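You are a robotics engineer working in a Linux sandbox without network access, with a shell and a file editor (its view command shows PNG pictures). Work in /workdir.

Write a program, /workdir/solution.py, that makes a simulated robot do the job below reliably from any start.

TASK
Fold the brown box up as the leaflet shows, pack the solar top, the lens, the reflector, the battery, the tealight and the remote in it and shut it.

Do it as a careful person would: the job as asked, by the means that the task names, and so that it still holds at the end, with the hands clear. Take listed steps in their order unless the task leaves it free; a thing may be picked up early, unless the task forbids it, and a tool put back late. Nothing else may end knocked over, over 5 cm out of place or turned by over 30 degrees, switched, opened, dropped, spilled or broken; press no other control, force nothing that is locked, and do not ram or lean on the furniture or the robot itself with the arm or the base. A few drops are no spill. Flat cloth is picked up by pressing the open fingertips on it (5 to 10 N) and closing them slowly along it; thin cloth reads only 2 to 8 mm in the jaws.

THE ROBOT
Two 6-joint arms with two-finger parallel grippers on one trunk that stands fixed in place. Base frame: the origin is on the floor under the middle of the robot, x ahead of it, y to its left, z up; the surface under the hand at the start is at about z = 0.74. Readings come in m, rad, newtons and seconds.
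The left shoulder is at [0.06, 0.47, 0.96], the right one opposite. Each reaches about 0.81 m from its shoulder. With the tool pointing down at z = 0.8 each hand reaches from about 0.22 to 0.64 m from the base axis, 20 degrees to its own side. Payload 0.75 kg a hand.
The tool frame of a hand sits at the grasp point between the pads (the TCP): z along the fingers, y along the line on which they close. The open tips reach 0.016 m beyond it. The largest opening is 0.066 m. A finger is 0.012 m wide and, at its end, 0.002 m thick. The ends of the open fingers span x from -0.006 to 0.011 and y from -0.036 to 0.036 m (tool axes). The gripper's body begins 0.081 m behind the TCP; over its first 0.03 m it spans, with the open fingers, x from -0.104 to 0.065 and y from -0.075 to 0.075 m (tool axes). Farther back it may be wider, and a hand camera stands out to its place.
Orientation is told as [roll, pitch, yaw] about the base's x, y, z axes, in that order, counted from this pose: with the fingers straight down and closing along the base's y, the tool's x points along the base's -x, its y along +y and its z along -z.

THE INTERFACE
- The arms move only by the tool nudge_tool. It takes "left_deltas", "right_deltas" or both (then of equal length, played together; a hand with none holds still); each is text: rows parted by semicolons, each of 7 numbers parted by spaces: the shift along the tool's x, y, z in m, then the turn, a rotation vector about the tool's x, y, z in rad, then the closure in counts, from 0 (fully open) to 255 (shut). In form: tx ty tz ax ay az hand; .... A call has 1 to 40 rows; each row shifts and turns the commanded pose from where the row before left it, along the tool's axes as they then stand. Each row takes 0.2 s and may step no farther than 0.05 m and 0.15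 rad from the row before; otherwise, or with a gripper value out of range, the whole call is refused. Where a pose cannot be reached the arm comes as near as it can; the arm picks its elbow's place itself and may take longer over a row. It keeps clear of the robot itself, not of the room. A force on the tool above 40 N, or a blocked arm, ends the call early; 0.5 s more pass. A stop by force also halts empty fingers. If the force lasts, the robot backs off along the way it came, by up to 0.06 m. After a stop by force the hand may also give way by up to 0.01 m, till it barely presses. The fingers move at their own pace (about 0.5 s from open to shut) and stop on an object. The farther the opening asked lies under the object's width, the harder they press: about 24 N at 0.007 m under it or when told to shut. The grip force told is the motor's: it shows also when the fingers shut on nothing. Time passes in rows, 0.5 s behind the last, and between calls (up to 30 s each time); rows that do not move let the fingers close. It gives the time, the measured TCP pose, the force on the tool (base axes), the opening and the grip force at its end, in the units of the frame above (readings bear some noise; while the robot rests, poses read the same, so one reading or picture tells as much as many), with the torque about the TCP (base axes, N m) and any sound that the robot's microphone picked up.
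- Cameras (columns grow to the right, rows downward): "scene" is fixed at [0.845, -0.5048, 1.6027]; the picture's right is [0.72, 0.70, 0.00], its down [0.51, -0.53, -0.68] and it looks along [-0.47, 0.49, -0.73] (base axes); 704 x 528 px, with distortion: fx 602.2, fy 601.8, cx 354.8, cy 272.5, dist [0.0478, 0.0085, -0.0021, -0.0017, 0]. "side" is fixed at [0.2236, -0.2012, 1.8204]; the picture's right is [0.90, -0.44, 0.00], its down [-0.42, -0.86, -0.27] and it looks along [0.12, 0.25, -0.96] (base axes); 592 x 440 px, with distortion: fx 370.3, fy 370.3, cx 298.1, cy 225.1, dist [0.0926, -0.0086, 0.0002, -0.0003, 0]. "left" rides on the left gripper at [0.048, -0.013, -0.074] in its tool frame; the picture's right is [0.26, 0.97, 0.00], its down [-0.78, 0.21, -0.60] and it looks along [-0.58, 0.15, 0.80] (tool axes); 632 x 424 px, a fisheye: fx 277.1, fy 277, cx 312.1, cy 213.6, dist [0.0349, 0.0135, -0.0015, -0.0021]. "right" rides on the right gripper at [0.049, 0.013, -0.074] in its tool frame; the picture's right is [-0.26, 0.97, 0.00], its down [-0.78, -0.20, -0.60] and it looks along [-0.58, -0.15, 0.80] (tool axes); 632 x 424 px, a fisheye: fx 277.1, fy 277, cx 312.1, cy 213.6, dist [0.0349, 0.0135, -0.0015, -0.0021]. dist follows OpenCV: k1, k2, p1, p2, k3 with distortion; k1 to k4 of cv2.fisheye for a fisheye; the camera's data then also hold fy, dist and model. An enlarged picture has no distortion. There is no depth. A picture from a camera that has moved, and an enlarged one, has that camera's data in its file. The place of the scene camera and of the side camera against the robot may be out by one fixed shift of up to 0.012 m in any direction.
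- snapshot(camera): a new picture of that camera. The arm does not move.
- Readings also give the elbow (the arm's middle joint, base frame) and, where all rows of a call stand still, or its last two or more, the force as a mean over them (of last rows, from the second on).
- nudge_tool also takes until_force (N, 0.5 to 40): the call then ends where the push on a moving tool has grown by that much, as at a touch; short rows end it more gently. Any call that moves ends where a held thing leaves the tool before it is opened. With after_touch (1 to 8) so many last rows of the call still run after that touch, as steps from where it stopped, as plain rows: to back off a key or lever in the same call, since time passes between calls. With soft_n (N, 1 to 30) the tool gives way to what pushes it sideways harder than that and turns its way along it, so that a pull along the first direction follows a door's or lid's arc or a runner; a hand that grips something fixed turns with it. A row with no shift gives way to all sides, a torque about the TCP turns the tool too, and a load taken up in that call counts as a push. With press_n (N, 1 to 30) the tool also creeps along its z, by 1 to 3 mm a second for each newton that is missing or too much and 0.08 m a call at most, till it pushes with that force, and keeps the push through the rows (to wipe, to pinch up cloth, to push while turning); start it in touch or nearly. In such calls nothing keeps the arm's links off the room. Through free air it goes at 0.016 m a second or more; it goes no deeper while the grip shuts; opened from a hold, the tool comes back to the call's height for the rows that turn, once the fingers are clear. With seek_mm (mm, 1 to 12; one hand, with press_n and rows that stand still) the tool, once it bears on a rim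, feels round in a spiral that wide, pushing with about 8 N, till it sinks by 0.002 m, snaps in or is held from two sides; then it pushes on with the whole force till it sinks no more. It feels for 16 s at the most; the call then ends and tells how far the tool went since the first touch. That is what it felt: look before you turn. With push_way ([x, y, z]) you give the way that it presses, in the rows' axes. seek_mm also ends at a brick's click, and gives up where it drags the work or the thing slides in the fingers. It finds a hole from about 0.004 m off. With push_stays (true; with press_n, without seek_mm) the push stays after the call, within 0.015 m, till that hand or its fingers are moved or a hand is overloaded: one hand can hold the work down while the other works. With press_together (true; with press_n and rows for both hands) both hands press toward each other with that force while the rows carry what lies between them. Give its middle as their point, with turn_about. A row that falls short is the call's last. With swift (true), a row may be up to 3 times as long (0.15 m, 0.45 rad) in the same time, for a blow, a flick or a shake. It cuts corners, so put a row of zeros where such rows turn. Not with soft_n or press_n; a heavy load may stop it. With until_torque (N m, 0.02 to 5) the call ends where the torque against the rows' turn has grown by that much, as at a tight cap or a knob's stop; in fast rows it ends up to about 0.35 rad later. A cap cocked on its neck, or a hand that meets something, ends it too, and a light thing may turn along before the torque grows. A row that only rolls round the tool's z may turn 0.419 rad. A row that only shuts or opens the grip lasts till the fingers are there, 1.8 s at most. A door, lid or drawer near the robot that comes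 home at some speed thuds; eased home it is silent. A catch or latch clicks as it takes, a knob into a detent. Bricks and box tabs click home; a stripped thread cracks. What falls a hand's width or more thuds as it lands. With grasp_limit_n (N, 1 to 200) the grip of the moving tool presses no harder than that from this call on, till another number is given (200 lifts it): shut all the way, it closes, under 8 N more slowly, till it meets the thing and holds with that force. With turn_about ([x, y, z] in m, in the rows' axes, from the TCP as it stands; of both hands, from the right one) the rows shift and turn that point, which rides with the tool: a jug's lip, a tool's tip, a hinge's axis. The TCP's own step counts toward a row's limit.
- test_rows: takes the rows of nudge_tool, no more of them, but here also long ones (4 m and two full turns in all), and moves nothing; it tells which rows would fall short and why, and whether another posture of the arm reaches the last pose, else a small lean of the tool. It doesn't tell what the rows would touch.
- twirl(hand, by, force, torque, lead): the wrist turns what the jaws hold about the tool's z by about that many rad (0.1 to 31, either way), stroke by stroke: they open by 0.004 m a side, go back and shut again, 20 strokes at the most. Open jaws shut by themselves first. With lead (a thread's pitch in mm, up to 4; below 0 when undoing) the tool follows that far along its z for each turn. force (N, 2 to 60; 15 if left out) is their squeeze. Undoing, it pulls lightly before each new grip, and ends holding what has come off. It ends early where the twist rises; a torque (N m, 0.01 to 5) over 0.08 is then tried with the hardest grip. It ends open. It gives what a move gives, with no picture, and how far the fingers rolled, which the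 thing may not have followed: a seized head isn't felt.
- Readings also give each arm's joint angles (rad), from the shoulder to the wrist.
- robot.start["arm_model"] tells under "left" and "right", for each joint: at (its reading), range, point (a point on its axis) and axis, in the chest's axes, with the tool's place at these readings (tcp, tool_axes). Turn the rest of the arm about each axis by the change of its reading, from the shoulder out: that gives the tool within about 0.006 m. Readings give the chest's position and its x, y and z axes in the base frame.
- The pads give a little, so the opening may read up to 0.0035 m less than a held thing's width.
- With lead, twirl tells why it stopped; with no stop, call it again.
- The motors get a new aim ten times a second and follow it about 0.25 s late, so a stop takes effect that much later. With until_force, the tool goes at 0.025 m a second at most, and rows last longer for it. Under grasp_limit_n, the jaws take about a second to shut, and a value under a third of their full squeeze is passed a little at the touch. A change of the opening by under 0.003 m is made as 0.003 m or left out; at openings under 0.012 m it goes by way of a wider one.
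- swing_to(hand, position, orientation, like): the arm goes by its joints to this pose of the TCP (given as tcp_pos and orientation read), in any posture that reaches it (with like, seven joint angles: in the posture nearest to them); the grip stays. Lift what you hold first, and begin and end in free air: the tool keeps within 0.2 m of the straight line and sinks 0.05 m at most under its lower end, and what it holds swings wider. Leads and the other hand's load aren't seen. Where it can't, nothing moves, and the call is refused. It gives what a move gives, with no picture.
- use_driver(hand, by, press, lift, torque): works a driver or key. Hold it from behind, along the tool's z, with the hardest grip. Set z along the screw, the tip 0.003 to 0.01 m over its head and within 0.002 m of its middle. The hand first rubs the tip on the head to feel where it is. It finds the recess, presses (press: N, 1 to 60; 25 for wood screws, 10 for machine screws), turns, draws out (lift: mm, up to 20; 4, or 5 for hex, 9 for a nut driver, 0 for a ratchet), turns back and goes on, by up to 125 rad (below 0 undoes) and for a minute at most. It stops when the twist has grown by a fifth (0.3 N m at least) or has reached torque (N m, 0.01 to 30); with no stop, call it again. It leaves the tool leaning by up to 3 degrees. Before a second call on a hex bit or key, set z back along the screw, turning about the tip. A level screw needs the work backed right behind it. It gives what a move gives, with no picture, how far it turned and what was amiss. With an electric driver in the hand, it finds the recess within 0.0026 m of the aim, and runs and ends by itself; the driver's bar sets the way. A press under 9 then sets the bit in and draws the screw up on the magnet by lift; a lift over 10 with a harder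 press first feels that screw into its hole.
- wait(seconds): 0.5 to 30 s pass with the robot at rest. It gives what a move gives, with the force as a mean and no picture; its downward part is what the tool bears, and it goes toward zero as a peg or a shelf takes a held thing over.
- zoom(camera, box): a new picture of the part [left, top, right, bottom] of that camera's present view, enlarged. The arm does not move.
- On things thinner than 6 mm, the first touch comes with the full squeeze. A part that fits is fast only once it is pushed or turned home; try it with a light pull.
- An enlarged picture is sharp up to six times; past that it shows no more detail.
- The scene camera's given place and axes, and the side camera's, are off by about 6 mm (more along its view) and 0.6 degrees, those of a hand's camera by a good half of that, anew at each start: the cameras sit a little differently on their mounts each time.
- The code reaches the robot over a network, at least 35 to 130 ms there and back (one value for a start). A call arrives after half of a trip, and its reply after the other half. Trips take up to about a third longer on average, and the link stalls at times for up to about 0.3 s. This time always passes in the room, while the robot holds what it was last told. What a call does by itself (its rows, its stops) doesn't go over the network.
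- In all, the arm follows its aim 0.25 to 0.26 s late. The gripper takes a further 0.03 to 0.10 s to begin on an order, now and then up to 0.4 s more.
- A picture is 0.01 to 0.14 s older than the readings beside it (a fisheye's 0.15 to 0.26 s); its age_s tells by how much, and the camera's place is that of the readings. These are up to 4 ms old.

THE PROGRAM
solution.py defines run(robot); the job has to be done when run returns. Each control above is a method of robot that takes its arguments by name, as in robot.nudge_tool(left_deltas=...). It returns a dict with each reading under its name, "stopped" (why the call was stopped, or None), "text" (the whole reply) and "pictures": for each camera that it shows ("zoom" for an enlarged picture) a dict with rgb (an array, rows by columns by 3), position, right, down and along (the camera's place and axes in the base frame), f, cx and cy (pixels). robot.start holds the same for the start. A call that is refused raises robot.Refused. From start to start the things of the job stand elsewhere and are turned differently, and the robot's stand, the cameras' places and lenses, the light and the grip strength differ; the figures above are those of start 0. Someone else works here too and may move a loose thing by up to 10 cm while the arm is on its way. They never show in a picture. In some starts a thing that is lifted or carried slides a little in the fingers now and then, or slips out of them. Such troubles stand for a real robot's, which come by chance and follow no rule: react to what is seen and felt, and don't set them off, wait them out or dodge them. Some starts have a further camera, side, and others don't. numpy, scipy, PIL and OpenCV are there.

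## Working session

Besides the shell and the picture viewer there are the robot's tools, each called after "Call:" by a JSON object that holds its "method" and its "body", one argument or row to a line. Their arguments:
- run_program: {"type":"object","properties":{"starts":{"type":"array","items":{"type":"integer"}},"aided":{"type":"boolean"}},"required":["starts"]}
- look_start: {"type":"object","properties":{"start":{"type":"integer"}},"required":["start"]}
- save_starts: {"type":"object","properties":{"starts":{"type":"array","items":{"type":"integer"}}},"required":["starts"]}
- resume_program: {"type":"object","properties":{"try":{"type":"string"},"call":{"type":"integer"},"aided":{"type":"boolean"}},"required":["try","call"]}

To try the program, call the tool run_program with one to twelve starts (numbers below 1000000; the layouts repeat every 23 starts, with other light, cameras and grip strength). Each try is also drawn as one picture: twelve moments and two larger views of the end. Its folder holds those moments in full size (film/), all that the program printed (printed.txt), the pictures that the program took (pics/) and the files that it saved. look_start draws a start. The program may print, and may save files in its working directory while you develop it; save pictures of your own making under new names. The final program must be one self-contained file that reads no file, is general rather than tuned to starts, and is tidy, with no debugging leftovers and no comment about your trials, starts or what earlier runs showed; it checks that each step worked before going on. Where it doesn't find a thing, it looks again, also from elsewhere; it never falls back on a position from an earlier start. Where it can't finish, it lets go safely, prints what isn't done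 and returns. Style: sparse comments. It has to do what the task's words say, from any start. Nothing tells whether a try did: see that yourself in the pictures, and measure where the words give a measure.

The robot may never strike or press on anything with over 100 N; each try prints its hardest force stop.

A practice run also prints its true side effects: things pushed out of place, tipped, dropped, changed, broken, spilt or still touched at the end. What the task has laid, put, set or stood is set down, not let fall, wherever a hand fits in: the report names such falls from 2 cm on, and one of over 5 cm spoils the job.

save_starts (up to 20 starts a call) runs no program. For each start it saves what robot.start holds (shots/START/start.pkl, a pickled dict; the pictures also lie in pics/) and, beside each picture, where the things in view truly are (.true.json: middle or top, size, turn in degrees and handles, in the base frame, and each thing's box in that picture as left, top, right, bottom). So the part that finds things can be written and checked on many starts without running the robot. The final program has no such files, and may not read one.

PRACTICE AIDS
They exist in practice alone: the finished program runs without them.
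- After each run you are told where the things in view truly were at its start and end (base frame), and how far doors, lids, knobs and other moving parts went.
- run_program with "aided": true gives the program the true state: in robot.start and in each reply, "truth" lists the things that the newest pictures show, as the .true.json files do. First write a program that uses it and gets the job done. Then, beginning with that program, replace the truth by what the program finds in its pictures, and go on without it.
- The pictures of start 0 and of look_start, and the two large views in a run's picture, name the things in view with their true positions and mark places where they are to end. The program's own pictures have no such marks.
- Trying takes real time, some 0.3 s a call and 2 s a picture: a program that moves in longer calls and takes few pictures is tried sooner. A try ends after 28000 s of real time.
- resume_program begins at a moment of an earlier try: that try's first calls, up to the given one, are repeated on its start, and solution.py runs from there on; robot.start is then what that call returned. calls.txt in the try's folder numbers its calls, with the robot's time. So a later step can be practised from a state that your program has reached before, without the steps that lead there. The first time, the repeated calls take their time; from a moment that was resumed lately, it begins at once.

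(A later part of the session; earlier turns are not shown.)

View /workdir/runs/076_start105/film.png

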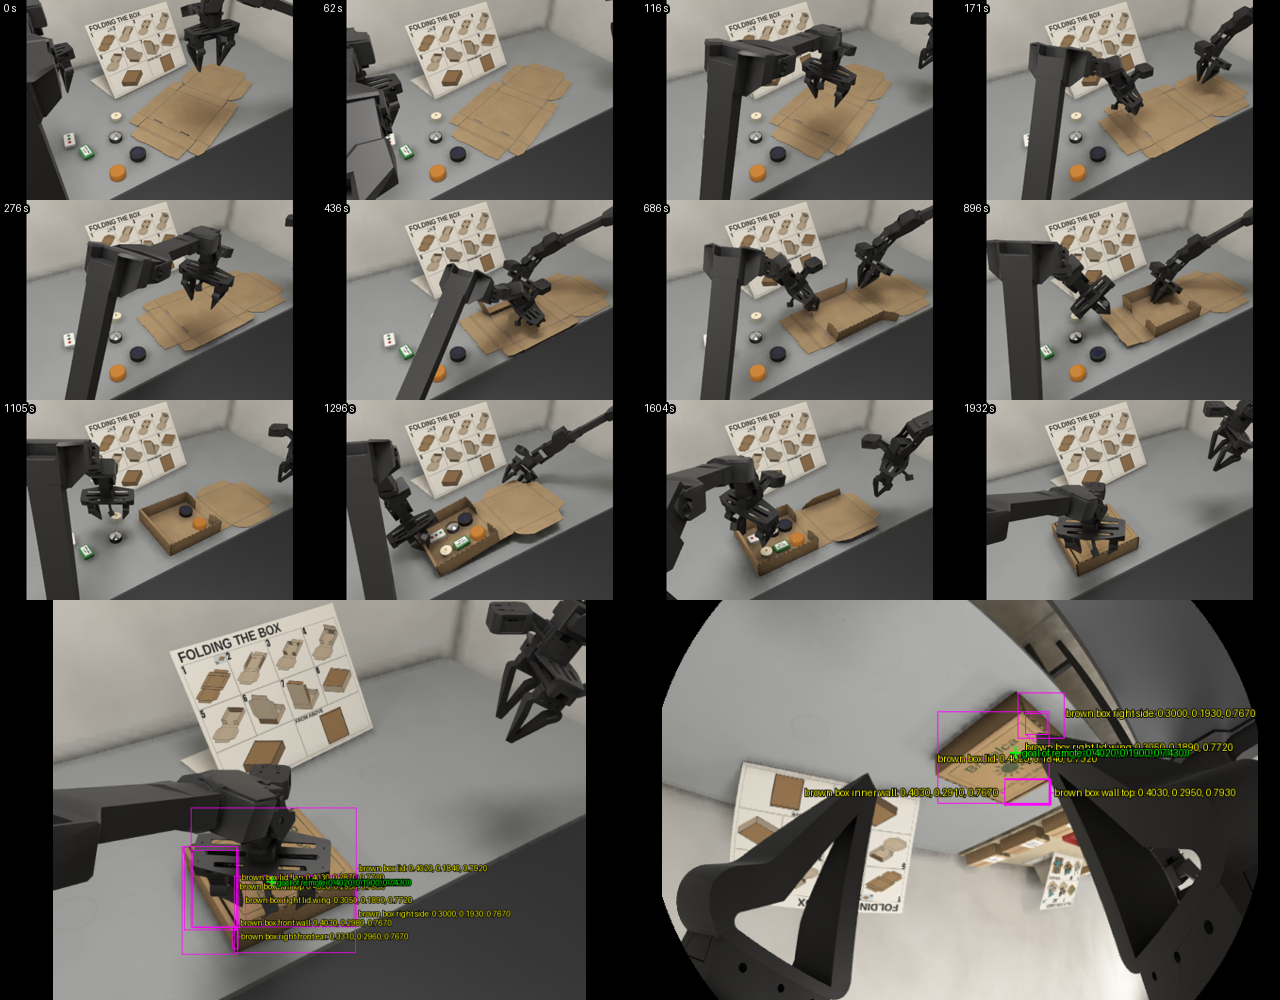

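Call:
{"method": "run_program", "body": {
  "starts": [110,111,112,113,114,115,116,117,118,119,120,121]
}}

```text
start 110: the program ran to its end; ended at 1681 s after 820 calls; force stops 0; side effects: none; picture: runs/077_start110/film.png
truly, at the start (base frame, m): brown box middle [0.394, -0.047, 0.741], turned -164.0 degrees; solar top middle [0.32, 0.232, 0.75], turned 19.0 degrees; brown box inside top [0.394, -0.048, 0.743], turned -164.0 degrees; lens middle [0.349, 0.335, 0.751], turned 10.0 degrees; reflector middle [0.436, 0.27, 0.752], turned -8.0 degrees; battery middle [0.455, 0.358, 0.748], turned -16.0 degrees; tealight middle [0.568, 0.214, 0.753], turned 12.0 degrees; remote middle [0.509, 0.286, 0.748], turned -9.0 degrees; brown box right front ear middle [0.235, 0.045, 0.741], turned to -0.0 degrees (shut 90.0, open 0.0); brown box right side middle [0.272, -0.082, 0.741], turned to 0.0 degrees (shut 90.0, open 0.0); brown box front wall middle [0.357, 0.081, 0.741], turned to -0.0 degrees (shut 90.0, open 0.0); brown box wall top middle [0.349, 0.108, 0.741], turned to -0.0 degrees (shut 90.0, open 0.0); brown box inner wall middle [0.341, 0.136, 0.741], turned to 0.0 degrees (shut 90.0, open 0.0); brown box right back ear middle [0.309, -0.208, 0.741], turned to 0.0 degrees (shut 90.0, open 0.0); brown box back wall middle [0.431, -0.174, 0.741], turned to -0.0 degrees (shut 90.0, open 0.0); brown box left front ear middle [0.479, 0.116, 0.741], turned to -0.0 degrees (shut 90.0, open 0.0)
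truly, at the end (base frame, m): brown box middle [0.4, 0.197, 0.741], turned -178.0 degrees; solar top middle [0.442, 0.137, 0.753], turned 35.0 degrees; lens middle [0.365, 0.137, 0.754], turned -18.0 degrees; reflector middle [0.437, 0.193, 0.755], turned -22.0 degrees; battery middle [0.361, 0.197, 0.751], turned -88.0 degrees; tealight middle [0.359, 0.25, 0.756], turned -16.0 degrees; remote middle [0.438, 0.257, 0.751], turned -89.0 degrees; brown box right front ear middle [0.324, 0.297, 0.767], turned to 89.6 degrees (shut 90.0, open 0.0); brown box right side middle [0.298, 0.193, 0.767], turned to 90.1 degrees (shut 90.0, open 0.0); brown box right lid wing middle [0.305, 0.189, 0.772], turned to 96.1 degrees (shut 90.0, open 0.0); brown box wall top middle [0.396, 0.3, 0.793], turned to 88.4 degrees (shut 90.0, open 0.0); brown box lid flap middle [0.396, 0.292, 0.77], turned to 86.9 degrees (shut 90.0, open 0.0); brown box inner wall middle [0.396, 0.296, 0.768], turned to 90.8 degrees (shut 90.0, open 0.0); brown box front wall middle [0.396, 0.303, 0.767], turned to 89.4 degrees (shut 90.0, open 0.0); brown box lid middle [0.4, 0.189, 0.792], turned to 92.8 degrees (shut 90.0, open 0.0); brown box right back ear middle [0.331, 0.09, 0.767], turned to 89.5 degrees (shut 90.0, open 0.0)
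truly, parts that move: brown box right front ear turns from 90 (shut) to 0 (open) degrees: -0 at the start, -56.9 to 157.7 on the way, 89.6 at the end; brown box right side turns from 90 (shut) to 0 (open) degrees: 0 at the start, -0.1 to 154.4 on the way, 90.1 at the end; brown box front wall turns from 90 (shut) to 0 (open) degrees: -0 at the start, -0.1 to 90.7 on the way, 89.4 at the end; brown box wall top turns from 90 (shut) to 0 (open) degrees: -0 at the start, -0 to 98.2 on the way, 88.4 at the end; brown box inner wall turns from 90 (shut) to 0 (open) degrees: 0 at the start, 0 to 110 on the way, 90.8 at the end; brown box right back ear turns from 90 (shut) to 0 (open) degrees: 0 at the start, -56.8 to 154.6 on the way, 89.5 at the end; brown box back wall turns from 90 (shut) to 0 (open) degrees: -0 at the start, -3.2 to 90.5 on the way, 87.6 at the end; brown box left front ear turns from 90 (shut) to 0 (open) degrees: -0 at the start, -70.9 to 159.1 on the way, 89.6 at the end
The box is folded, packed and shut.

start 111: the program ran to its end; ended at 1829 s after 835 calls; force stops 0; side effects: none; picture: runs/077_start111/film.png
truly, at the start (base frame, m): brown box middle [0.385, -0.004, 0.741], turned 150.0 degrees; solar top middle [0.267, 0.247, 0.75], turned 6.0 degrees; brown box inside top [0.384, -0.006, 0.743], turned 150.0 degrees; lens middle [0.28, 0.361, 0.751], turned 3.0 degrees; reflector middle [0.354, 0.29, 0.752], turned 27.0 degrees; battery middle [0.398, 0.394, 0.748], turned -16.0 degrees; tealight middle [0.509, 0.231, 0.753], turned 15.0 degrees; remote middle [0.483, 0.357, 0.748], turned 11.0 degrees; brown box right side middle [0.275, 0.06, 0.741], turned to 0.0 degrees (shut 90.0, open 0.0); brown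 box right back ear middle [0.209, -0.055, 0.741], turned to 0.0 degrees (shut 90.0, open 0.0); brown box back wall middle [0.319, -0.119, 0.741], turned to -0.0 degrees (shut 90.0, open 0.0); brown box right front ear middle [0.341, 0.174, 0.741], turned to -0.0 degrees (shut 90.0, open 0.0); brown box front wall middle [0.451, 0.11, 0.741], turned to -0.0 degrees (shut 90.0, open 0.0); brown box left side middle [0.495, -0.068, 0.741], turned to 0.0 degrees (shut 90.0, open 0.0); brown box wall top middle [0.466, 0.135, 0.741], turned to -0.0 degrees (shut 90.0, open 0.0); brown box right lid wing middle [0.152, -0.173, 0.741], turned to 0.0 degrees (shut 90.0, open 0.0)
truly, at the end (base frame, m): brown box middle [0.41, 0.197, 0.741], turned -180.0 degrees; solar top middle [0.451, 0.139, 0.753], turned 36.0 degrees; brown box inside top [0.41, 0.195, 0.743], turned -180.0 degrees; lens middle [0.372, 0.138, 0.754], turned -103.0 degrees; reflector middle [0.45, 0.193, 0.755], turned 12.0 degrees; battery middle [0.37, 0.198, 0.751], turned -90.0 degrees; tealight middle [0.37, 0.254, 0.756], turned -31.0 degrees; remote middle [0.451, 0.257, 0.751], turned -91.0 degrees; brown box right front ear middle [0.338, 0.3, 0.767], turned to 89.6 degrees (shut 90.0, open 0.0); brown box right side middle [0.309, 0.197, 0.767], turned to 90.1 degrees (shut 90.0, open 0.0); brown box right lid wing middle [0.316, 0.193, 0.771], turned to 98.3 degrees (shut 90.0, open 0.0); brown box wall top middle [0.41, 0.3, 0.793], turned to 89.3 degrees (shut 90.0, open 0.0); brown box lid flap middle [0.41, 0.292, 0.768], turned to 86.5 degrees (shut 90.0, open 0.0); brown box inner wall middle [0.41, 0.297, 0.768], turned to 89.9 degrees (shut 90.0, open 0.0); brown box front wall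 middle [0.41, 0.304, 0.767], turned to 89.4 degrees (shut 90.0, open 0.0); brown box lid middle [0.41, 0.19, 0.791], turned to 93.2 degrees (shut 90.0, open 0.0)
truly, parts that move: brown box right side turns from 90 (shut) to 0 (open) degrees: 0 at the start, -0.1 to 153.1 on the way, 90.1 at the end; brown box right back ear turns from 90 (shut) to 0 (open) degrees: 0 at the start, -52.9 to 154.5 on the way, 89.5 at the end; brown box back wall turns from 90 (shut) to 0 (open) degrees: -0 at the start, -3.1 to 90.5 on the way, 87.6 at the end; brown box right front ear turns from 90 (shut) to 0 (open) degrees: -0 at the start, -52.9 to 158.2 on the way, 89.6 at the end; brown box front wall turns from 90 (shut) to 0 (open) degrees: -0 at the start, -0.1 to 90.7 on the way, 89.4 at the end; brown box left side turns from 90 (shut) to 0 (open) degrees: 0 at the start, 0 to 158.6 on the way, 90.3 at the end; brown box wall top turns from 90 (shut) to 0 (open) degrees: -0 at the start, -0 to 97.9 on the way, 89.3 at the end; brown box right lid wing turns from 90 (shut) to 0 (open) degrees: 0 at the start, 0 to 172 on the way, 98.3 at the end
The box is folded, packed and shut.

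start 112: the program ran to its end; ended at 1291 s after 628 calls; force stops 0; side effects: none; picture: runs/077_start112/film.png
truly, at the start (base frame, m): brown box middle [0.433, -0.095, 0.741], turned 167.0 degrees; solar top middle [0.335, 0.221, 0.75], turned 26.0 degrees; brown box inside top [0.432, -0.097, 0.743], turned 167.0 degrees; lens middle [0.365, 0.314, 0.751], turned 1.0 degrees; reflector middle [0.485, 0.199, 0.752], turned 24.0 degrees; battery middle [0.445, 0.293, 0.748], turned -27.0 degrees; tealight middle [0.559, 0.229, 0.753], turned 34.0 degrees; remote middle [0.471, 0.384, 0.748], turned 10.0 degrees; brown box right side middle [0.309, -0.068, 0.741], turned to 0.0 degrees (shut 90.0, open 0.0); brown box right front ear middle [0.338, 0.062, 0.741], turned to -0.0 degrees (shut 90.0, open 0.0); brown box right back ear middle [0.28, -0.196, 0.741], turned to 0.0 degrees (shut 90.0, open 0.0); brown box front wall middle [0.462, 0.034, 0.741], turned to -0.0 degrees (shut 90.0, open 0.0); brown box wall top middle [0.468, 0.062, 0.741], turned to -0.0 degrees (shut 90.0, open 0.0); brown box inner wall middle [0.474, 0.09, 0.741], turned to 0.0 degrees (shut 90.0, open 0.0); brown box back wall middle [0.404, -0.224, 0.741], turned to -0.0 degrees (shut 90.0, open 0.0); stock carton middle [0.485, 0.645, 0.765], turned -91.0 degrees
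truly, at the end (base frame, m): brown box middle [0.387, 0.019, 0.741], turned -180.0 degrees; solar top middle [0.429, -0.043, 0.753], turned 11.0 degrees; brown box inside top [0.387, 0.017, 0.743], turned -180.0 degrees; lens middle [0.346, -0.046, 0.754], turned -30.0 degrees; reflector middle [0.428, 0.008, 0.755], turned 9.0 degrees; battery middle [0.349, 0.016, 0.751], turned -89.0 degrees; tealight middle [0.571, 0.233, 0.753], turned 40.0 degrees; remote middle [0.471, 0.384, 0.748], turned 10.0 degrees; brown box right lid wing middle [0.272, -0.245, 0.742], turned to 0.9 degrees (shut 90.0, open 0.0); brown box left front ear middle [0.458, 0.123, 0.767], turned to 89.6 degrees (shut 90.0, open 0.0); brown box lid middle [0.389, -0.24, 0.742], turned to -0.0 degrees (shut 90.0, open 0.0); brown box lid flap middle [0.39, -0.363, 0.742], turned to 0.5 degrees (shut 90.0, open 0.0); brown box wall top middle [0.386, 0.123, 0.793], turned to 90.2 degrees (shut 90.0, open 0.0); brown box front wall middle [0.386, 0.126, 0.767], turned to 89.4 degrees (shut 90.0, open 0.0); leaflet middle [0.743, 0.068, 0.873], turned -83.0 degrees; brown box inner wall middle [0.386, 0.119, 0.767], turned to 89.0 degrees (shut 90.0, open 0.0)
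truly, parts that move: brown box right side turns from 90 (shut) to 0 (open) degrees: 0 at the start, -0.1 to 151.3 on the way, 90.3 at the end; brown box right front ear turns from 90 (shut) to 0 (open) degrees: -0 at the start, -46.4 to 154.3 on the way, 89.6 at the end; brown box right back ear turns from 90 (shut) to 0 (open) degrees: 0 at the start, -46.4 to 151.2 on the way, 88.5 at the end; brown box front wall turns from 90 (shut) to 0 (open) degrees: -0 at the start, -0.1 to 90.8 on the way, 89.4 at the end; brown box wall top turns from 90 (shut) to 0 (open) degrees: -0 at the start, -0.1 to 98.2 on the way, 90.2 at the end; brown box inner wall turns from 90 (shut) to 0 (open) degrees: 0 at the start, 0 to 109.4 on the way, 89 at the end; brown box back wall turns from 90 (shut) to 0 (open) degrees: -0 at the start, -3.2 to 12.1 on the way, 0 at the end; brown box lid turns from 90 (shut) to 0 (open) degrees: 0 at the start, -0.1 to 0.1 on the way, -0 at the end
Stopped: could not pack the tealight. Not done: pack the things, fold the wings and the flap, shut the lid

start 113: the program ran to its end; ended at 1856 s after 916 calls; force stops 1, the hardest at 40 N; side effects: none; picture: runs/077_start113/film.png
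truly, at the start (base frame, m): brown box middle [0.412, -0.072, 0.741], turned -167.0 degrees; solar top middle [0.313, 0.221, 0.75], turned 11.0 degrees; brown box inside top [0.413, -0.074, 0.743], turned -167.0 degrees; lens middle [0.338, 0.363, 0.751], turned 26.0 degrees; reflector middle [0.406, 0.254, 0.752], turned 40.0 degrees; battery middle [0.443, 0.38, 0.748], turned 11.0 degrees; tealight middle [0.555, 0.27, 0.753], turned 35.0 degrees; remote middle [0.528, 0.387, 0.748], turned 20.0 degrees; brown box right front ear middle [0.259, 0.029, 0.741], turned to -0.0 degrees (shut 90.0, open 0.0); brown box front wall middle [0.383, 0.057, 0.741], turned to -0.0 degrees (shut 90.0, open 0.0); brown box wall top middle [0.377, 0.085, 0.741], turned to -0.0 degrees (shut 90.0, open 0.0); brown box right side middle [0.288, -0.1, 0.741], turned to 0.0 degrees (shut 90.0, open 0.0); brown box inner wall middle [0.371, 0.113, 0.741], turned to 0.0 degrees (shut 90.0, open 0.0); brown box left front ear middle [0.507, 0.085, 0.741], turned to -0.0 degrees (shut 90.0, open 0.0); brown box right back ear middle [0.317, -0.228, 0.741], turned to 0.0 degrees (shut 90.0, open 0.0); brown box left side middle [0.536, -0.044, 0.741], turned to 0.0 degrees (shut 90.0, open 0.0)
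truly, at the end (base frame, m): brown box middle [0.399, 0.2, 0.741], turned 177.0 degrees; solar top middle [0.43, 0.137, 0.753], turned -7.0 degrees; brown box inside top [0.399, 0.199, 0.743], turned 177.0 degrees; lens middle [0.355, 0.139, 0.754], turned -21.0 degrees; reflector middle [0.438, 0.195, 0.755], turned -23.0 degrees; battery middle [0.357, 0.2, 0.751], turned -95.0 degrees; tealight middle [0.361, 0.256, 0.756], turned -12.0 degrees; remote middle [0.44, 0.251, 0.751], turned -93.0 degrees; brown box right side middle [0.297, 0.206, 0.767], turned to 89.9 degrees (shut 90.0, open 0.0); brown box right lid wing middle [0.305, 0.202, 0.772], turned to 100.4 degrees (shut 90.0, open 0.0); brown box right front ear middle [0.333, 0.308, 0.767], turned to 89.6 degrees (shut 90.0, open 0.0); brown box wall top middle [0.405, 0.304, 0.793], turned to 88.2 degrees (shut 90.0, open 0.0); brown box lid middle [0.398, 0.193, 0.792], turned to 92.4 degrees (shut 90.0, open 0.0); brown box lid flap middle [0.404, 0.296, 0.771], turned to 87.3 degrees (shut 90.0, open 0.0); brown box inner wall middle [0.404, 0.3, 0.768], turned to 91.0 degrees (shut 90.0, open 0.0); brown box front wall middle [0.405, 0.307, 0.767], turned to 89.4 degrees (shut 90.0, open 0.0)
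truly, parts that move: brown box right front ear turns from 90 (shut) to 0 (open) degrees: -0 at the start, -55 to 157.8 on the way, 89.6 at the end; brown box front wall turns from 90 (shut) to 0 (open) degrees: -0 at the start, -0.1 to 91.2 on the way, 89.4 at the end; brown box wall top turns from 90 (shut) to 0 (open) degrees: -0 at the start, -0 to 96.6 on the way, 88.2 at the end; brown box right side turns from 90 (shut) to 0 (open) degrees: 0 at the start, -0.1 to 153.6 on the way, 89.9 at the end; brown box inner wall turns from 90 (shut) to 0 (open) degrees: 0 at the start, 0 to 109.8 on the way, 91 at the end; brown box left front ear turns from 90 (shut) to 0 (open) degrees: -0 at the start, -27.9 to 152.7 on the way, 89.6 at the end; brown box right back ear turns from 90 (shut) to 0 (open) degrees: 0 at the start, -55 to 152.2 on the way, 89.5 at the end; brown box left side turns from 90 (shut) to 0 (open) degrees: 0 at the start, 0 to 146.8 on the way, 89.2 at the end
The box is folded, packed and shut.

start 114: the program ran to its end; ended at 1757 s after 849 calls; force stops 0; side effects: none; picture: runs/077_start114/film.png
truly, at the start (base frame, m): brown box middle [0.4, -0.038, 0.741], turned 157.0 degrees; solar top middle [0.334, 0.222, 0.75], turned 29.0 degrees; brown box inside top [0.4, -0.039, 0.743], turned 157.0 degrees; lens middle [0.371, 0.37, 0.751], turned 21.0 degrees; reflector middle [0.466, 0.24, 0.752], turned 1.0 degrees; battery middle [0.459, 0.325, 0.748], turned -17.0 degrees; tealight middle [0.596, 0.247, 0.753], turned 20.0 degrees; remote middle [0.552, 0.358, 0.748], turned -2.0 degrees; brown box right side middle [0.283, 0.012, 0.741], turned to 0.0 degrees (shut 90.0, open 0.0); brown box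 right back ear middle [0.232, -0.109, 0.741], turned to 0.0 degrees (shut 90.0, open 0.0); brown box back wall middle [0.348, -0.159, 0.741], turned to -0.0 degrees (shut 90.0, open 0.0); brown box right front ear middle [0.336, 0.134, 0.741], turned to 0.0 degrees (shut 90.0, open 0.0); brown box front wall middle [0.452, 0.084, 0.741], turned to -0.0 degrees (shut 90.0, open 0.0); brown box wall top middle [0.464, 0.111, 0.741], turned to -0.0 degrees (shut 90.0, open 0.0); brown box right lid wing middle [0.189, -0.233, 0.741], turned to 0.0 degrees (shut 90.0, open 0.0); brown box left side middle [0.517, -0.088, 0.741], turned to 0.0 degrees (shut 90.0, open 0.0)
truly, at the end (base frame, m): brown box middle [0.408, 0.189, 0.741], turned 178.0 degrees; solar top middle [0.446, 0.127, 0.753], turned 10.0 degrees; brown box inside top [0.408, 0.187, 0.743], turned 178.0 degrees; lens middle [0.368, 0.134, 0.754], turned -26.0 degrees; reflector middle [0.451, 0.178, 0.755], turned -16.0 degrees; battery middle [0.368, 0.191, 0.751], turned -94.0 degrees; tealight middle [0.374, 0.245, 0.756], turned -28.0 degrees; remote middle [0.454, 0.241, 0.751], turned -92.0 degrees; brown box right side middle [0.307, 0.193, 0.767], turned to 90.2 degrees (shut 90.0, open 0.0); brown box right lid wing middle [0.313, 0.189, 0.772], turned to 96.2 degrees (shut 90.0, open 0.0); brown box right front ear middle [0.34, 0.295, 0.767], turned to 89.6 degrees (shut 90.0, open 0.0); brown box wall top middle [0.412, 0.292, 0.793], turned to 86.5 degrees (shut 90.0, open 0.0); brown box lid flap middle [0.412, 0.284, 0.771], turned to 87.3 degrees (shut 90.0, open 0.0); brown box lid middle [0.408, 0.182, 0.793], turned to 92.4 degrees (shut 90.0, open 0.0); brown box inner wall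 middle [0.412, 0.289, 0.768], turned to 92.7 degrees (shut 90.0, open 0.0); brown box front wall middle [0.412, 0.296, 0.767], turned to 89.4 degrees (shut 90.0, open 0.0)
truly, parts that move: brown box right side turns from 90 (shut) to 0 (open) degrees: 0 at the start, -0.1 to 152.2 on the way, 90.2 at the end; brown box right back ear turns from 90 (shut) to 0 (open) degrees: 0 at the start, -50.2 to 153.9 on the way, 89.5 at the end; brown box back wall turns from 90 (shut) to 0 (open) degrees: -0 at the start, -3.1 to 90.5 on the way, 87.6 at the end; brown box right front ear turns from 90 (shut) to 0 (open) degrees: 0 at the start, -50.3 to 155 on the way, 89.6 at the end; brown box front wall turns from 90 (shut) to 0 (open) degrees: -0 at the start, -0.1 to 91 on the way, 89.4 at the end; brown box wall top turns from 90 (shut) to 0 (open) degrees: -0 at the start, -0 to 98.3 on the way, 86.5 at the end; brown box right lid wing turns from 90 (shut) to 0 (open) degrees: 0 at the start, 0 to 172 on the way, 96.2 at the end; brown box left side turns from 90 (shut) to 0 (open) degrees: 0 at the start, 0 to 145.1 on the way, 89.1 at the end
The box is folded, packed and shut.

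start 115: the program ran to its end; ended at 1680 s after 797 calls; force stops 0; side effects: none; picture: runs/077_start115/film.png
truly, at the start (base frame, m): brown box middle [0.43, -0.061, 0.741], turned 153.0 degrees; solar top middle [0.338, 0.207, 0.75], turned 3.0 degrees; brown box inside top [0.429, -0.063, 0.743], turned 153.0 degrees; lens middle [0.348, 0.302, 0.751], turned -2.0 degrees; reflector middle [0.427, 0.265, 0.752], turned -17.0 degrees; battery middle [0.442, 0.379, 0.748], turned 27.0 degrees; tealight middle [0.549, 0.189, 0.753], turned -6.0 degrees; remote middle [0.527, 0.342, 0.748], turned 18.0 degrees; brown box right side middle [0.317, -0.003, 0.741], turned to 0.0 degrees (shut 90.0, open 0.0); brown box right back ear middle [0.256, -0.12, 0.741], turned to 0.0 degrees (shut 90.0, open 0.0); brown box right front ear middle [0.378, 0.115, 0.741], turned to -0.0 degrees (shut 90.0, open 0.0); brown box back wall middle [0.369, -0.179, 0.741], turned to -0.0 degrees (shut 90.0, open 0.0); brown box front wall middle [0.491, 0.056, 0.741], turned to -0.0 degrees (shut 90.0, open 0.0); brown box wall top middle [0.504, 0.082, 0.741], turned to -0.0 degrees (shut 90.0, open 0.0); brown box right lid wing middle [0.205, -0.24, 0.741], turned to 0.0 degrees (shut 90.0, open 0.0); brown box inner wall middle [0.517, 0.107, 0.741], turned to 0.0 degrees (shut 90.0, open 0.0)
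truly, at the end (base frame, m): brown box middle [0.413, 0.198, 0.741], turned -179.0 degrees; solar top middle [0.453, 0.137, 0.753], turned -12.0 degrees; lens middle [0.372, 0.134, 0.754], turned -33.0 degrees; reflector middle [0.454, 0.191, 0.755], turned -31.0 degrees; battery middle [0.372, 0.193, 0.751], turned 90.0 degrees; tealight middle [0.372, 0.249, 0.756], turned -35.0 degrees; remote middle [0.455, 0.253, 0.751], turned -90.0 degrees; brown box right front ear middle [0.338, 0.3, 0.767], turned to 89.6 degrees (shut 90.0, open 0.0); brown box right side middle [0.311, 0.196, 0.767], turned to 90.1 degrees (shut 90.0, open 0.0); brown box right lid wing middle [0.317, 0.192, 0.772], turned to 93.2 degrees (shut 90.0, open 0.0); brown box wall top middle [0.41, 0.301, 0.793], turned to 87.5 degrees (shut 90.0, open 0.0); brown box lid flap middle [0.411, 0.293, 0.771], turned to 87.2 degrees (shut 90.0, open 0.0); brown box inner wall middle [0.411, 0.297, 0.768], turned to 91.7 degrees (shut 90.0, open 0.0); brown box front wall middle [0.41, 0.305, 0.767], turned to 89.4 degrees (shut 90.0, open 0.0); brown box lid middle [0.413, 0.191, 0.792], turned to 92.5 degrees (shut 90.0, open 0.0); brown box left front ear middle [0.483, 0.303, 0.767], turned to 89.6 degrees (shut 90.0, open 0.0)
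truly, parts that move: brown box right side turns from 90 (shut) to 0 (open) degrees: 0 at the start, 0 to 153.6 on the way, 90.1 at the end; brown box right back ear turns from 90 (shut) to 0 (open) degrees: 0 at the start, -54.9 to 155.9 on the way, 89.5 at the end; brown box right front ear turns from 90 (shut) to 0 (open) degrees: -0 at the start, -54.9 to 157.3 on the way, 89.6 at the end; brown box back wall turns from 90 (shut) to 0 (open) degrees: -0 at the start, -3.2 to 90.5 on the way, 87.6 at the end; brown box front wall turns from 90 (shut) to 0 (open) degrees: -0 at the start, -0.1 to 90.6 on the way, 89.4 at the end; brown box wall top turns from 90 (shut) to 0 (open) degrees: -0 at the start, -0 to 98.3 on the way, 87.5 at the end; brown box right lid wing turns from 90 (shut) to 0 (open) degrees: 0 at the start, 0 to 172 on the way, 93.2 at the end; brown box inner wall turns from 90 (shut) to 0 (open) degrees: 0 at the start, 0 to 110 on the way, 91.7 at the end
The box is folded, packed and shut.

start 116: the program ran to its end; ended at 1683 s after 817 calls; force stops 0; side effects: none; picture: runs/077_start116/film.png
truly, at the start (base frame, m): brown box middle [0.404, -0.033, 0.741], turned 162.0 degrees; solar top middle [0.32, 0.233, 0.75], turned -7.0 degrees; brown box inside top [0.403, -0.035, 0.743], turned 162.0 degrees; lens middle [0.318, 0.318, 0.751], turned 26.0 degrees; reflector middle [0.452, 0.25, 0.752], turned 11.0 degrees; battery middle [0.46, 0.328, 0.748], turned 43.0 degrees; tealight middle [0.58, 0.251, 0.753], turned 3.0 degrees; remote middle [0.56, 0.304, 0.748], turned 3.0 degrees; brown box right side middle [0.283, 0.007, 0.741], turned to 0.0 degrees (shut 90.0, open 0.0); brown box right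 back ear middle [0.242, -0.118, 0.741], turned to 0.0 degrees (shut 90.0, open 0.0); brown box right front ear middle [0.325, 0.132, 0.741], turned to -0.0 degrees (shut 90.0, open 0.0); brown box back wall middle [0.362, -0.159, 0.741], turned to -0.0 degrees (shut 90.0, open 0.0); brown box front wall middle [0.445, 0.092, 0.741], turned to -0.0 degrees (shut 90.0, open 0.0); brown box wall top middle [0.454, 0.12, 0.741], turned to -0.0 degrees (shut 90.0, open 0.0); brown box inner wall middle [0.463, 0.147, 0.741], turned to 0.0 degrees (shut 90.0, open 0.0); brown box left side middle [0.525, -0.073, 0.741], turned to 0.0 degrees (shut 90.0, open 0.0)
truly, at the end (base frame, m): brown box middle [0.404, 0.195, 0.741], turned 178.0 degrees; solar top middle [0.441, 0.132, 0.753], turned -25.0 degrees; brown box inside top [0.404, 0.194, 0.743], turned 178.0 degrees; lens middle [0.36, 0.136, 0.754], turned -21.0 degrees; reflector middle [0.441, 0.185, 0.755], turned -7.0 degrees; battery middle [0.362, 0.197, 0.751], turned 86.0 degrees; tealight middle [0.365, 0.251, 0.756], turned -30.0 degrees; remote middle [0.447, 0.25, 0.751], turned -93.0 degrees; brown box right front ear middle [0.336, 0.302, 0.767], turned to 89.6 degrees (shut 90.0, open 0.0); brown box right side middle [0.302, 0.2, 0.767], turned to 89.3 degrees (shut 90.0, open 0.0); brown box right lid wing middle [0.309, 0.196, 0.772], turned to 96.7 degrees (shut 90.0, open 0.0); brown box wall top middle [0.408, 0.299, 0.793], turned to 88.0 degrees (shut 90.0, open 0.0); brown box lid flap middle [0.408, 0.291, 0.771], turned to 87.2 degrees (shut 90.0, open 0.0); brown box inner wall middle [0.408, 0.295, 0.768], turned to 91.2 degrees (shut 90.0, open 0.0); brown box lid middle [0.403,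 0.188, 0.792], turned to 92.4 degrees (shut 90.0, open 0.0); brown box front wall middle [0.408, 0.302, 0.767], turned to 89.4 degrees (shut 90.0, open 0.0)
truly, parts that move: brown box right side turns from 90 (shut) to 0 (open) degrees: 0 at the start, -0.1 to 148.4 on the way, 89.3 at the end; brown box right back ear turns from 90 (shut) to 0 (open) degrees: 0 at the start, -35 to 151.8 on the way, 89.5 at the end; brown box right front ear turns from 90 (shut) to 0 (open) degrees: -0 at the start, -35.1 to 154.4 on the way, 89.6 at the end; brown box back wall turns from 90 (shut) to 0 (open) degrees: -0 at the start, -3.2 to 90.5 on the way, 87.6 at the end; brown box front wall turns from 90 (shut) to 0 (open) degrees: -0 at the start, -0.1 to 90.8 on the way, 89.4 at the end; brown box wall top turns from 90 (shut) to 0 (open) degrees: -0 at the start, -0 to 97.4 on the way, 88 at the end; brown box inner wall turns from 90 (shut) to 0 (open) degrees: 0 at the start, 0 to 110 on the way, 91.2 at the end; brown box left side turns from 90 (shut) to 0 (open) degrees: 0 at the start, 0 to 154.4 on the way, 90.1 at the end
The box is folded, packed and shut.

start 117: the program ran to its end; ended at 1750 s after 833 calls; force stops 0; side effects: none; picture: runs/077_start117/film.png
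truly, at the start (base frame, m): brown box middle [0.413, -0.043, 0.741], turned 154.0 degrees; solar top middle [0.316, 0.235, 0.75], turned -12.0 degrees; brown box inside top [0.412, -0.044, 0.743], turned 154.0 degrees; lens middle [0.386, 0.327, 0.751], turned -12.0 degrees; reflector middle [0.482, 0.218, 0.752], turned -16.0 degrees; battery middle [0.477, 0.318, 0.748], turned 11.0 degrees; tealight middle [0.582, 0.234, 0.753], turned 1.0 degrees; remote middle [0.608, 0.325, 0.748], turned 36.0 degrees; brown box right side middle [0.298, 0.013, 0.741], turned to 0.0 degrees (shut 90.0, open 0.0); brown box right back ear middle [0.241, -0.106, 0.741], turned to 0.0 degrees (shut 90.0, open 0.0); brown box back wall middle [0.355, -0.162, 0.741], turned to -0.0 degrees (shut 90.0, open 0.0); brown box right front ear middle [0.356, 0.132, 0.741], turned to -0.0 degrees (shut 90.0, open 0.0); brown box front wall middle [0.47, 0.076, 0.741], turned to -0.0 degrees (shut 90.0, open 0.0); brown box right lid wing middle [0.192, -0.228, 0.741], turned to 0.0 degrees (shut 90.0, open 0.0); brown box wall top middle [0.483, 0.102, 0.741], turned to -0.0 degrees (shut 90.0, open 0.0); brown box left side middle [0.527, -0.098, 0.741], turned to 0.0 degrees (shut 90.0, open 0.0)
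truly, at the end (base frame, m): brown box middle [0.411, 0.195, 0.741], turned 177.0 degrees; solar top middle [0.451, 0.135, 0.753], turned -15.0 degrees; brown box inside top [0.411, 0.194, 0.743], turned 177.0 degrees; lens middle [0.368, 0.135, 0.754], turned -44.0 degrees; reflector middle [0.454, 0.189, 0.755], turned -32.0 degrees; battery middle [0.373, 0.197, 0.751], turned -93.0 degrees; tealight middle [0.376, 0.252, 0.756], turned -47.0 degrees; remote middle [0.457, 0.248, 0.751], turned -92.0 degrees; brown box right lid wing middle [0.315, 0.196, 0.773], turned to 94.9 degrees (shut 90.0, open 0.0); brown box right side middle [0.309, 0.2, 0.767], turned to 89.6 degrees (shut 90.0, open 0.0); brown box wall top middle [0.415, 0.299, 0.793], turned to 88.2 degrees (shut 90.0, open 0.0); brown box lid flap middle [0.415, 0.291, 0.773], turned to 87.6 degrees (shut 90.0, open 0.0); brown box inner wall middle [0.415, 0.295, 0.768], turned to 91.0 degrees (shut 90.0, open 0.0); brown box lid middle [0.41, 0.188, 0.793], turned to 92.0 degrees (shut 90.0, open 0.0); brown box front wall middle [0.415, 0.302, 0.767], turned to 89.4 degrees (shut 90.0, open 0.0); brown box right back ear middle [0.333, 0.095, 0.767], turned to 89.4 degrees (shut 90.0, open 0.0)
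truly, parts that move: brown box right side turns from 90 (shut) to 0 (open) degrees: 0 at the start, -0.1 to 150.1 on the way, 89.6 at the end; brown box right back ear turns from 90 (shut) to 0 (open) degrees: 0 at the start, -42 to 152.7 on the way, 89.4 at the end; brown box back wall turns from 90 (shut) to 0 (open) degrees: -0 at the start, -3.2 to 90.5 on the way, 87.5 at the end; brown box right front ear turns from 90 (shut) to 0 (open) degrees: -0 at the start, -42 to 154 on the way, 89.6 at the end; brown box front wall turns from 90 (shut) to 0 (open) degrees: -0 at the start, -0.1 to 90.7 on the way, 89.4 at the end; brown box right lid wing turns from 90 (shut) to 0 (open) degrees: 0 at the start, 0 to 172 on the way, 94.9 at the end; brown box wall top turns from 90 (shut) to 0 (open) degrees: -0 at the start, -0 to 98.2 on the way, 88.2 at the end; brown box left side turns from 90 (shut) to 0 (open) degrees: 0 at the start, 0 to 157.3 on the way, 90.1 at the end
The box is folded, packed and shut.

start 118: the program ran to its end; ended at 1827 s after 862 calls; force stops 2, the hardest at 40 N; side effects: none; picture: runs/077_start118/film.png
truly, at the start (base frame, m): brown box middle [0.403, -0.064, 0.741], turned -177.0 degrees; solar top middle [0.312, 0.228, 0.75], turned -22.0 degrees; brown box inside top [0.403, -0.066, 0.743], turned -177.0 degrees; lens middle [0.35, 0.311, 0.751], turned 19.0 degrees; reflector middle [0.471, 0.265, 0.752], turned -4.0 degrees; battery middle [0.436, 0.352, 0.748], turned -3.0 degrees; tealight middle [0.536, 0.235, 0.753], turned -18.0 degrees; remote middle [0.564, 0.397, 0.748], turned 53.0 degrees; brown box right side middle [0.276, -0.071, 0.741], turned to 0.0 degrees (shut 90.0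, open 0.0); brown box right front ear middle [0.27, 0.062, 0.741], turned to -0.0 degrees (shut 90.0, open 0.0); brown box front wall middle [0.397, 0.068, 0.741], turned to -0.0 degrees (shut 90.0, open 0.0); brown box wall top middle [0.395, 0.097, 0.741], turned to -0.0 degrees (shut 90.0, open 0.0); brown box right back ear middle [0.283, -0.202, 0.741], turned to 0.0 degrees (shut 90.0, open 0.0); brown box inner wall middle [0.394, 0.125, 0.741], turned to 0.0 degrees (shut 90.0, open 0.0); brown box back wall middle [0.41, -0.196, 0.741], turned to -0.0 degrees (shut 90.0, open 0.0); brown box left side middle [0.53, -0.058, 0.741], turned to 0.0 degrees (shut 90.0, open 0.0)
truly, at the end (base frame, m): brown box middle [0.414, 0.201, 0.741], turned -178.0 degrees; solar top middle [0.454, 0.139, 0.753], turned -21.0 degrees; lens middle [0.38, 0.141, 0.754], turned -9.0 degrees; reflector middle [0.455, 0.198, 0.755], turned -32.0 degrees; battery middle [0.376, 0.201, 0.751], turned -87.0 degrees; tealight middle [0.374, 0.254, 0.756], turned -60.0 degrees; remote middle [0.453, 0.255, 0.751], turned -87.0 degrees; brown box right front ear middle [0.338, 0.302, 0.767], turned to 89.6 degrees (shut 90.0, open 0.0); brown box right side middle [0.312, 0.197, 0.767], turned to 89.9 degrees (shut 90.0, open 0.0); brown box right lid wing middle [0.319, 0.194, 0.772], turned to 95.4 degrees (shut 90.0, open 0.0); brown box wall top middle [0.41, 0.304, 0.793], turned to 87.6 degrees (shut 90.0, open 0.0); brown box lid flap middle [0.411, 0.296, 0.771], turned to 87.2 degrees (shut 90.0, open 0.0); brown box inner wall middle [0.411, 0.3, 0.768], turned to 91.5 degrees (shut 90.0, open 0.0); brown box front wall middle [0.41, 0.307, 0.767], turned to 89.4 degrees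 (shut 90.0, open 0.0); brown box lid middle [0.414, 0.193, 0.792], turned to 92.5 degrees (shut 90.0, open 0.0); brown box right back ear middle [0.344, 0.095, 0.767], turned to 89.5 degrees (shut 90.0, open 0.0)
truly, parts that move: brown box right side turns from 90 (shut) to 0 (open) degrees: 0 at the start, 0 to 153.6 on the way, 89.9 at the end; brown box right front ear turns from 90 (shut) to 0 (open) degrees: -0 at the start, -54.9 to 156.1 on the way, 89.6 at the end; brown box front wall turns from 90 (shut) to 0 (open) degrees: -0 at the start, -0.1 to 90.6 on the way, 89.4 at the end; brown box wall top turns from 90 (shut) to 0 (open) degrees: -0 at the start, -0 to 98.2 on the way, 87.6 at the end; brown box right back ear turns from 90 (shut) to 0 (open) degrees: 0 at the start, -54.8 to 154 on the way, 89.5 at the end; brown box inner wall turns from 90 (shut) to 0 (open) degrees: 0 at the start, 0 to 110.6 on the way, 91.5 at the end; brown box back wall turns from 90 (shut) to 0 (open) degrees: -0 at the start, -3.1 to 90.5 on the way, 87.6 at the end; brown box left side turns from 90 (shut) to 0 (open) degrees: 0 at the start, 0 to 158.4 on the way, 90 at the end
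The box is folded, packed and shut.

start 119: the program ran to its end; ended at 1811 s after 846 calls; force stops 1, the hardest at 40 N; side effects: none; picture: runs/077_start119/film.png
truly, at the start (base frame, m): brown box middle [0.381, -0.029, 0.741], turned 173.0 degrees; solar top middle [0.349, 0.234, 0.75], turned -2.0 degrees; brown box inside top [0.381, -0.031, 0.743], turned 173.0 degrees; lens middle [0.334, 0.333, 0.751], turned 40.0 degrees; reflector middle [0.468, 0.237, 0.752], turned -1.0 degrees; battery middle [0.45, 0.347, 0.748], turned -2.0 degrees; tealight middle [0.568, 0.197, 0.753], turned 24.0 degrees; remote middle [0.603, 0.297, 0.748], turned 49.0 degrees; brown box right side middle [0.255, -0.013, 0.741], turned to 0.0 degrees (shut 90.0, open 0.0); brown box right front ear middle [0.272, 0.118, 0.741], turned to -0.0 degrees (shut 90.0, open 0.0); brown box front wall middle [0.398, 0.102, 0.741], turned to -0.0 degrees (shut 90.0, open 0.0); brown box wall top middle [0.401, 0.131, 0.741], turned to -0.0 degrees (shut 90.0, open 0.0); brown box right back ear middle [0.238, -0.144, 0.741], turned to 0.0 degrees (shut 90.0, open 0.0); brown box inner wall middle [0.405, 0.159, 0.741], turned to 0.0 degrees (shut 90.0, open 0.0); brown box back wall middle [0.364, -0.161, 0.741], turned to -0.0 degrees (shut 90.0, open 0.0); brown box left side middle [0.507, -0.045, 0.741], turned to 0.0 degrees (shut 90.0, open 0.0)
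truly, at the end (base frame, m): brown box middle [0.399, 0.2, 0.741], turned 179.0 degrees; solar top middle [0.436, 0.14, 0.753], turned -18.0 degrees; brown box inside top [0.399, 0.198, 0.743], turned 179.0 degrees; lens middle [0.358, 0.138, 0.754], turned -6.0 degrees; reflector middle [0.44, 0.193, 0.755], turned -18.0 degrees; battery middle [0.359, 0.201, 0.751], turned -91.0 degrees; tealight middle [0.361, 0.254, 0.756], turned -7.0 degrees; remote middle [0.443, 0.253, 0.751], turned -91.0 degrees; brown box right front ear middle [0.328, 0.305, 0.767], turned to 89.6 degrees (shut 90.0, open 0.0); brown box right side middle [0.297, 0.202, 0.767], turned to 90.0 degrees (shut 90.0, open 0.0); brown box right lid wing middle [0.304, 0.198, 0.772], turned to 98.2 degrees (shut 90.0, open 0.0); brown box wall top middle [0.4, 0.304, 0.793], turned to 87.2 degrees (shut 90.0, open 0.0); brown box lid flap middle [0.4, 0.295, 0.77], turned to 87.0 degrees (shut 90.0, open 0.0); brown box inner wall middle [0.4, 0.3, 0.768], turned to 92.0 degrees (shut 90.0, open 0.0); brown box lid middle [0.398, 0.193, 0.792], turned to 92.7 degrees (shut 90.0, open 0.0); brown box front wall middle [0.4, 0.307, 0.767], turned to 89.4 degrees (shut 90.0, open 0.0)
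truly, parts that move: brown box right side turns from 90 (shut) to 0 (open) degrees: 0 at the start, -0.1 to 155.1 on the way, 90 at the end; brown box right front ear turns from 90 (shut) to 0 (open) degrees: -0 at the start, -59.9 to 154.9 on the way, 89.6 at the end; brown box front wall turns from 90 (shut) to 0 (open) degrees: -0 at the start, -0.1 to 90.7 on the way, 89.4 at the end; brown box wall top turns from 90 (shut) to 0 (open) degrees: -0 at the start, -0 to 98.3 on the way, 87.2 at the end; brown box right back ear turns from 90 (shut) to 0 (open) degrees: 0 at the start, -59.8 to 157.5 on the way, 89.5 at the end; brown box inner wall turns from 90 (shut) to 0 (open) degrees: 0 at the start, 0 to 110.3 on the way, 92 at the end; brown box back wall turns from 90 (shut) to 0 (open) degrees: -0 at the start, -3.2 to 90.5 on the way, 87.6 at the end; brown box left side turns from 90 (shut) to 0 (open) degrees: 0 at the start, 0 to 158.9 on the way, 90.1 at the end
The box is folded, packed and shut.

start 120: the program ran to its end; ended at 1797 s after 863 calls; force stops 0; side effects: none; picture: runs/077_start120/film.png
truly, at the start (base frame, m): brown box middle [0.388, -0.116, 0.741], turned 167.0 degrees; solar top middle [0.323, 0.207, 0.75], turned 24.0 degrees; brown box inside top [0.388, -0.118, 0.743], turned 167.0 degrees; lens middle [0.356, 0.328, 0.751], turned -28.0 degrees; reflector middle [0.426, 0.242, 0.752], turned 21.0 degrees; battery middle [0.451, 0.31, 0.748], turned 18.0 degrees; tealight middle [0.53, 0.269, 0.753], turned 23.0 degrees; remote middle [0.484, 0.376, 0.748], turned 19.0 degrees; brown box right front ear middle [0.294, 0.041, 0.741], turned to -0.0 degrees (shut 90.0, open 0.0); brown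 box front wall middle [0.418, 0.013, 0.741], turned to -0.0 degrees (shut 90.0, open 0.0); brown box wall top middle [0.424, 0.041, 0.741], turned to -0.0 degrees (shut 90.0, open 0.0); brown box inner wall middle [0.431, 0.068, 0.741], turned to 0.0 degrees (shut 90.0, open 0.0); brown box right side middle [0.264, -0.088, 0.741], turned to 0.0 degrees (shut 90.0, open 0.0); brown box left front ear middle [0.542, -0.016, 0.741], turned to -0.0 degrees (shut 90.0, open 0.0); brown box left side middle [0.512, -0.145, 0.741], turned to 0.0 degrees (shut 90.0, open 0.0); brown box right back ear middle [0.235, -0.216, 0.741], turned to 0.0 degrees (shut 90.0, open 0.0)
truly, at the end (base frame, m): brown box middle [0.401, 0.195, 0.741], turned 178.0 degrees; solar top middle [0.439, 0.131, 0.753], turned 6.0 degrees; brown box inside top [0.401, 0.193, 0.743], turned 178.0 degrees; lens middle [0.363, 0.135, 0.754], turned -75.0 degrees; reflector middle [0.44, 0.187, 0.755], turned -27.0 degrees; battery middle [0.361, 0.197, 0.751], turned 87.0 degrees; tealight middle [0.364, 0.25, 0.756], turned -25.0 degrees; remote middle [0.444, 0.248, 0.751], turned 86.0 degrees; brown box right side middle [0.3, 0.2, 0.767], turned to 90.5 degrees (shut 90.0, open 0.0); brown box right lid wing middle [0.306, 0.196, 0.772], turned to 95.6 degrees (shut 90.0, open 0.0); brown box right front ear middle [0.333, 0.302, 0.767], turned to 89.6 degrees (shut 90.0, open 0.0); brown box wall top middle [0.405, 0.299, 0.793], turned to 88.0 degrees (shut 90.0, open 0.0); brown box lid flap middle [0.405, 0.29, 0.771], turned to 87.1 degrees (shut 90.0, open 0.0); brown box lid middle [0.401, 0.188, 0.792], turned to 92.6 degrees (shut 90.0, open 0.0); brown box inner wall middle [0.405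, 0.295, 0.768], turned to 91.2 degrees (shut 90.0, open 0.0); brown box front wall middle [0.405, 0.302, 0.767], turned to 89.4 degrees (shut 90.0, open 0.0)
truly, parts that move: brown box right front ear turns from 90 (shut) to 0 (open) degrees: -0 at the start, -69.9 to 158.2 on the way, 89.6 at the end; brown box front wall turns from 90 (shut) to 0 (open) degrees: -0 at the start, -0.1 to 90.7 on the way, 89.4 at the end; brown box wall top turns from 90 (shut) to 0 (open) degrees: -0 at the start, -0 to 98.3 on the way, 88 at the end; brown box inner wall turns from 90 (shut) to 0 (open) degrees: 0 at the start, 0 to 110.6 on the way, 91.2 at the end; brown box right side turns from 90 (shut) to 0 (open) degrees: 0 at the start, -0.1 to 158.3 on the way, 90.5 at the end; brown box left front ear turns from 90 (shut) to 0 (open) degrees: -0 at the start, -68.4 to 159.7 on the way, 89.6 at the end; brown box left side turns from 90 (shut) to 0 (open) degrees: 0 at the start, 0 to 157.9 on the way, 90.4 at the end; brown box right back ear turns from 90 (shut) to 0 (open) degrees: 0 at the start, -69.8 to 154.9 on the way, 89.5 at the end
The box is folded, packed and shut.

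start 121: the program ran to its end; ended at 1762 s after 822 calls; force stops 1, the hardest at 40 N; side effects: none; picture: runs/077_start121/film.png
truly, at the start (base frame, m): brown box middle [0.434, -0.053, 0.741], turned -154.0 degrees; solar top middle [0.353, 0.225, 0.75], turned 29.0 degrees; brown box inside top [0.435, -0.054, 0.743], turned -154.0 degrees; lens middle [0.348, 0.354, 0.751], turned 23.0 degrees; reflector middle [0.466, 0.218, 0.752], turned 12.0 degrees; battery middle [0.453, 0.402, 0.748], turned 21.0 degrees; tealight middle [0.535, 0.268, 0.753], turned -5.0 degrees; remote middle [0.545, 0.345, 0.748], turned 27.0 degrees; brown box right front ear middle [0.262, 0.01, 0.741], turned to -0.0 degrees (shut 90.0, open 0.0); brown box front wall middle [0.376, 0.066, 0.741], turned to -0.0 degrees (shut 90.0, open 0.0); brown box wall top middle [0.364, 0.092, 0.741], turned to -0.0 degrees (shut 90.0, open 0.0); brown box right side middle [0.32, -0.109, 0.741], turned to 0.0 degrees (shut 90.0, open 0.0); brown box inner wall middle [0.351, 0.118, 0.741], turned to 0.0 degrees (shut 90.0, open 0.0); brown box left front ear middle [0.49, 0.122, 0.741], turned to -0.0 degrees (shut 90.0, open 0.0); brown box right back ear middle [0.378, -0.227, 0.741], turned to 0.0 degrees (shut 90.0, open 0.0); brown box left side middle [0.549, 0.003, 0.741], turned to 0.0 degrees (shut 90.0, open 0.0)
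truly, at the end (base frame, m): brown box middle [0.402, 0.197, 0.741], turned 179.0 degrees; solar top middle [0.44, 0.136, 0.753], turned 28.0 degrees; brown box inside top [0.402, 0.195, 0.743], turned 179.0 degrees; lens middle [0.36, 0.138, 0.754], turned -23.0 degrees; reflector middle [0.444, 0.191, 0.755], turned -3.0 degrees; battery middle [0.363, 0.195, 0.751], turned -92.0 degrees; tealight middle [0.363, 0.25, 0.756], turned -51.0 degrees; remote middle [0.446, 0.252, 0.751], turned -92.0 degrees; brown box right side middle [0.301, 0.199, 0.767], turned to 90.3 degrees (shut 90.0, open 0.0); brown box right lid wing middle [0.307, 0.195, 0.771], turned to 95.7 degrees (shut 90.0, open 0.0); brown box wall top middle [0.405, 0.3, 0.793], turned to 89.4 degrees (shut 90.0, open 0.0); brown box lid middle [0.402, 0.19, 0.791], turned to 93.2 degrees (shut 90.0, open 0.0); brown box lid flap middle [0.405, 0.292, 0.768], turned to 86.5 degrees (shut 90.0, open 0.0); brown box inner wall middle [0.405, 0.297, 0.768], turned to 89.8 degrees (shut 90.0, open 0.0); brown box front wall middle [0.405, 0.304, 0.767], turned to 89.4 degrees (shut 90.0, open 0.0); brown box right back ear middle [0.327, 0.095, 0.767], turned to 89.5 degrees (shut 90.0, open 0.0)
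truly, parts that move: brown box right front ear turns from 90 (shut) to 0 (open) degrees: -0 at the start, -59.3 to 156.8 on the way, 89.6 at the end; brown box front wall turns from 90 (shut) to 0 (open) degrees: -0 at the start, -0.1 to 90.9 on the way, 89.4 at the end; brown box wall top turns from 90 (shut) to 0 (open) degrees: -0 at the start, -0 to 98.1 on the way, 89.4 at the end; brown box right side turns from 90 (shut) to 0 (open) degrees: 0 at the start, 0 to 155.1 on the way, 90.3 at the end; brown box inner wall turns from 90 (shut) to 0 (open) degrees: 0 at the start, 0 to 109.9 on the way, 89.8 at the end; brown box left front ear turns from 90 (shut) to 0 (open) degrees: -0 at the start, -57.4 to 155.8 on the way, 89.6 at the end; brown box right back ear turns from 90 (shut) to 0 (open) degrees: 0 at the start, -59.3 to 156.1 on the way, 89.5 at the end; brown box left side turns from 90 (shut) to 0 (open) degrees: 0 at the start, 0 to 154.5 on the way, 90.1 at the end
The box is folded, packed and shut.
```

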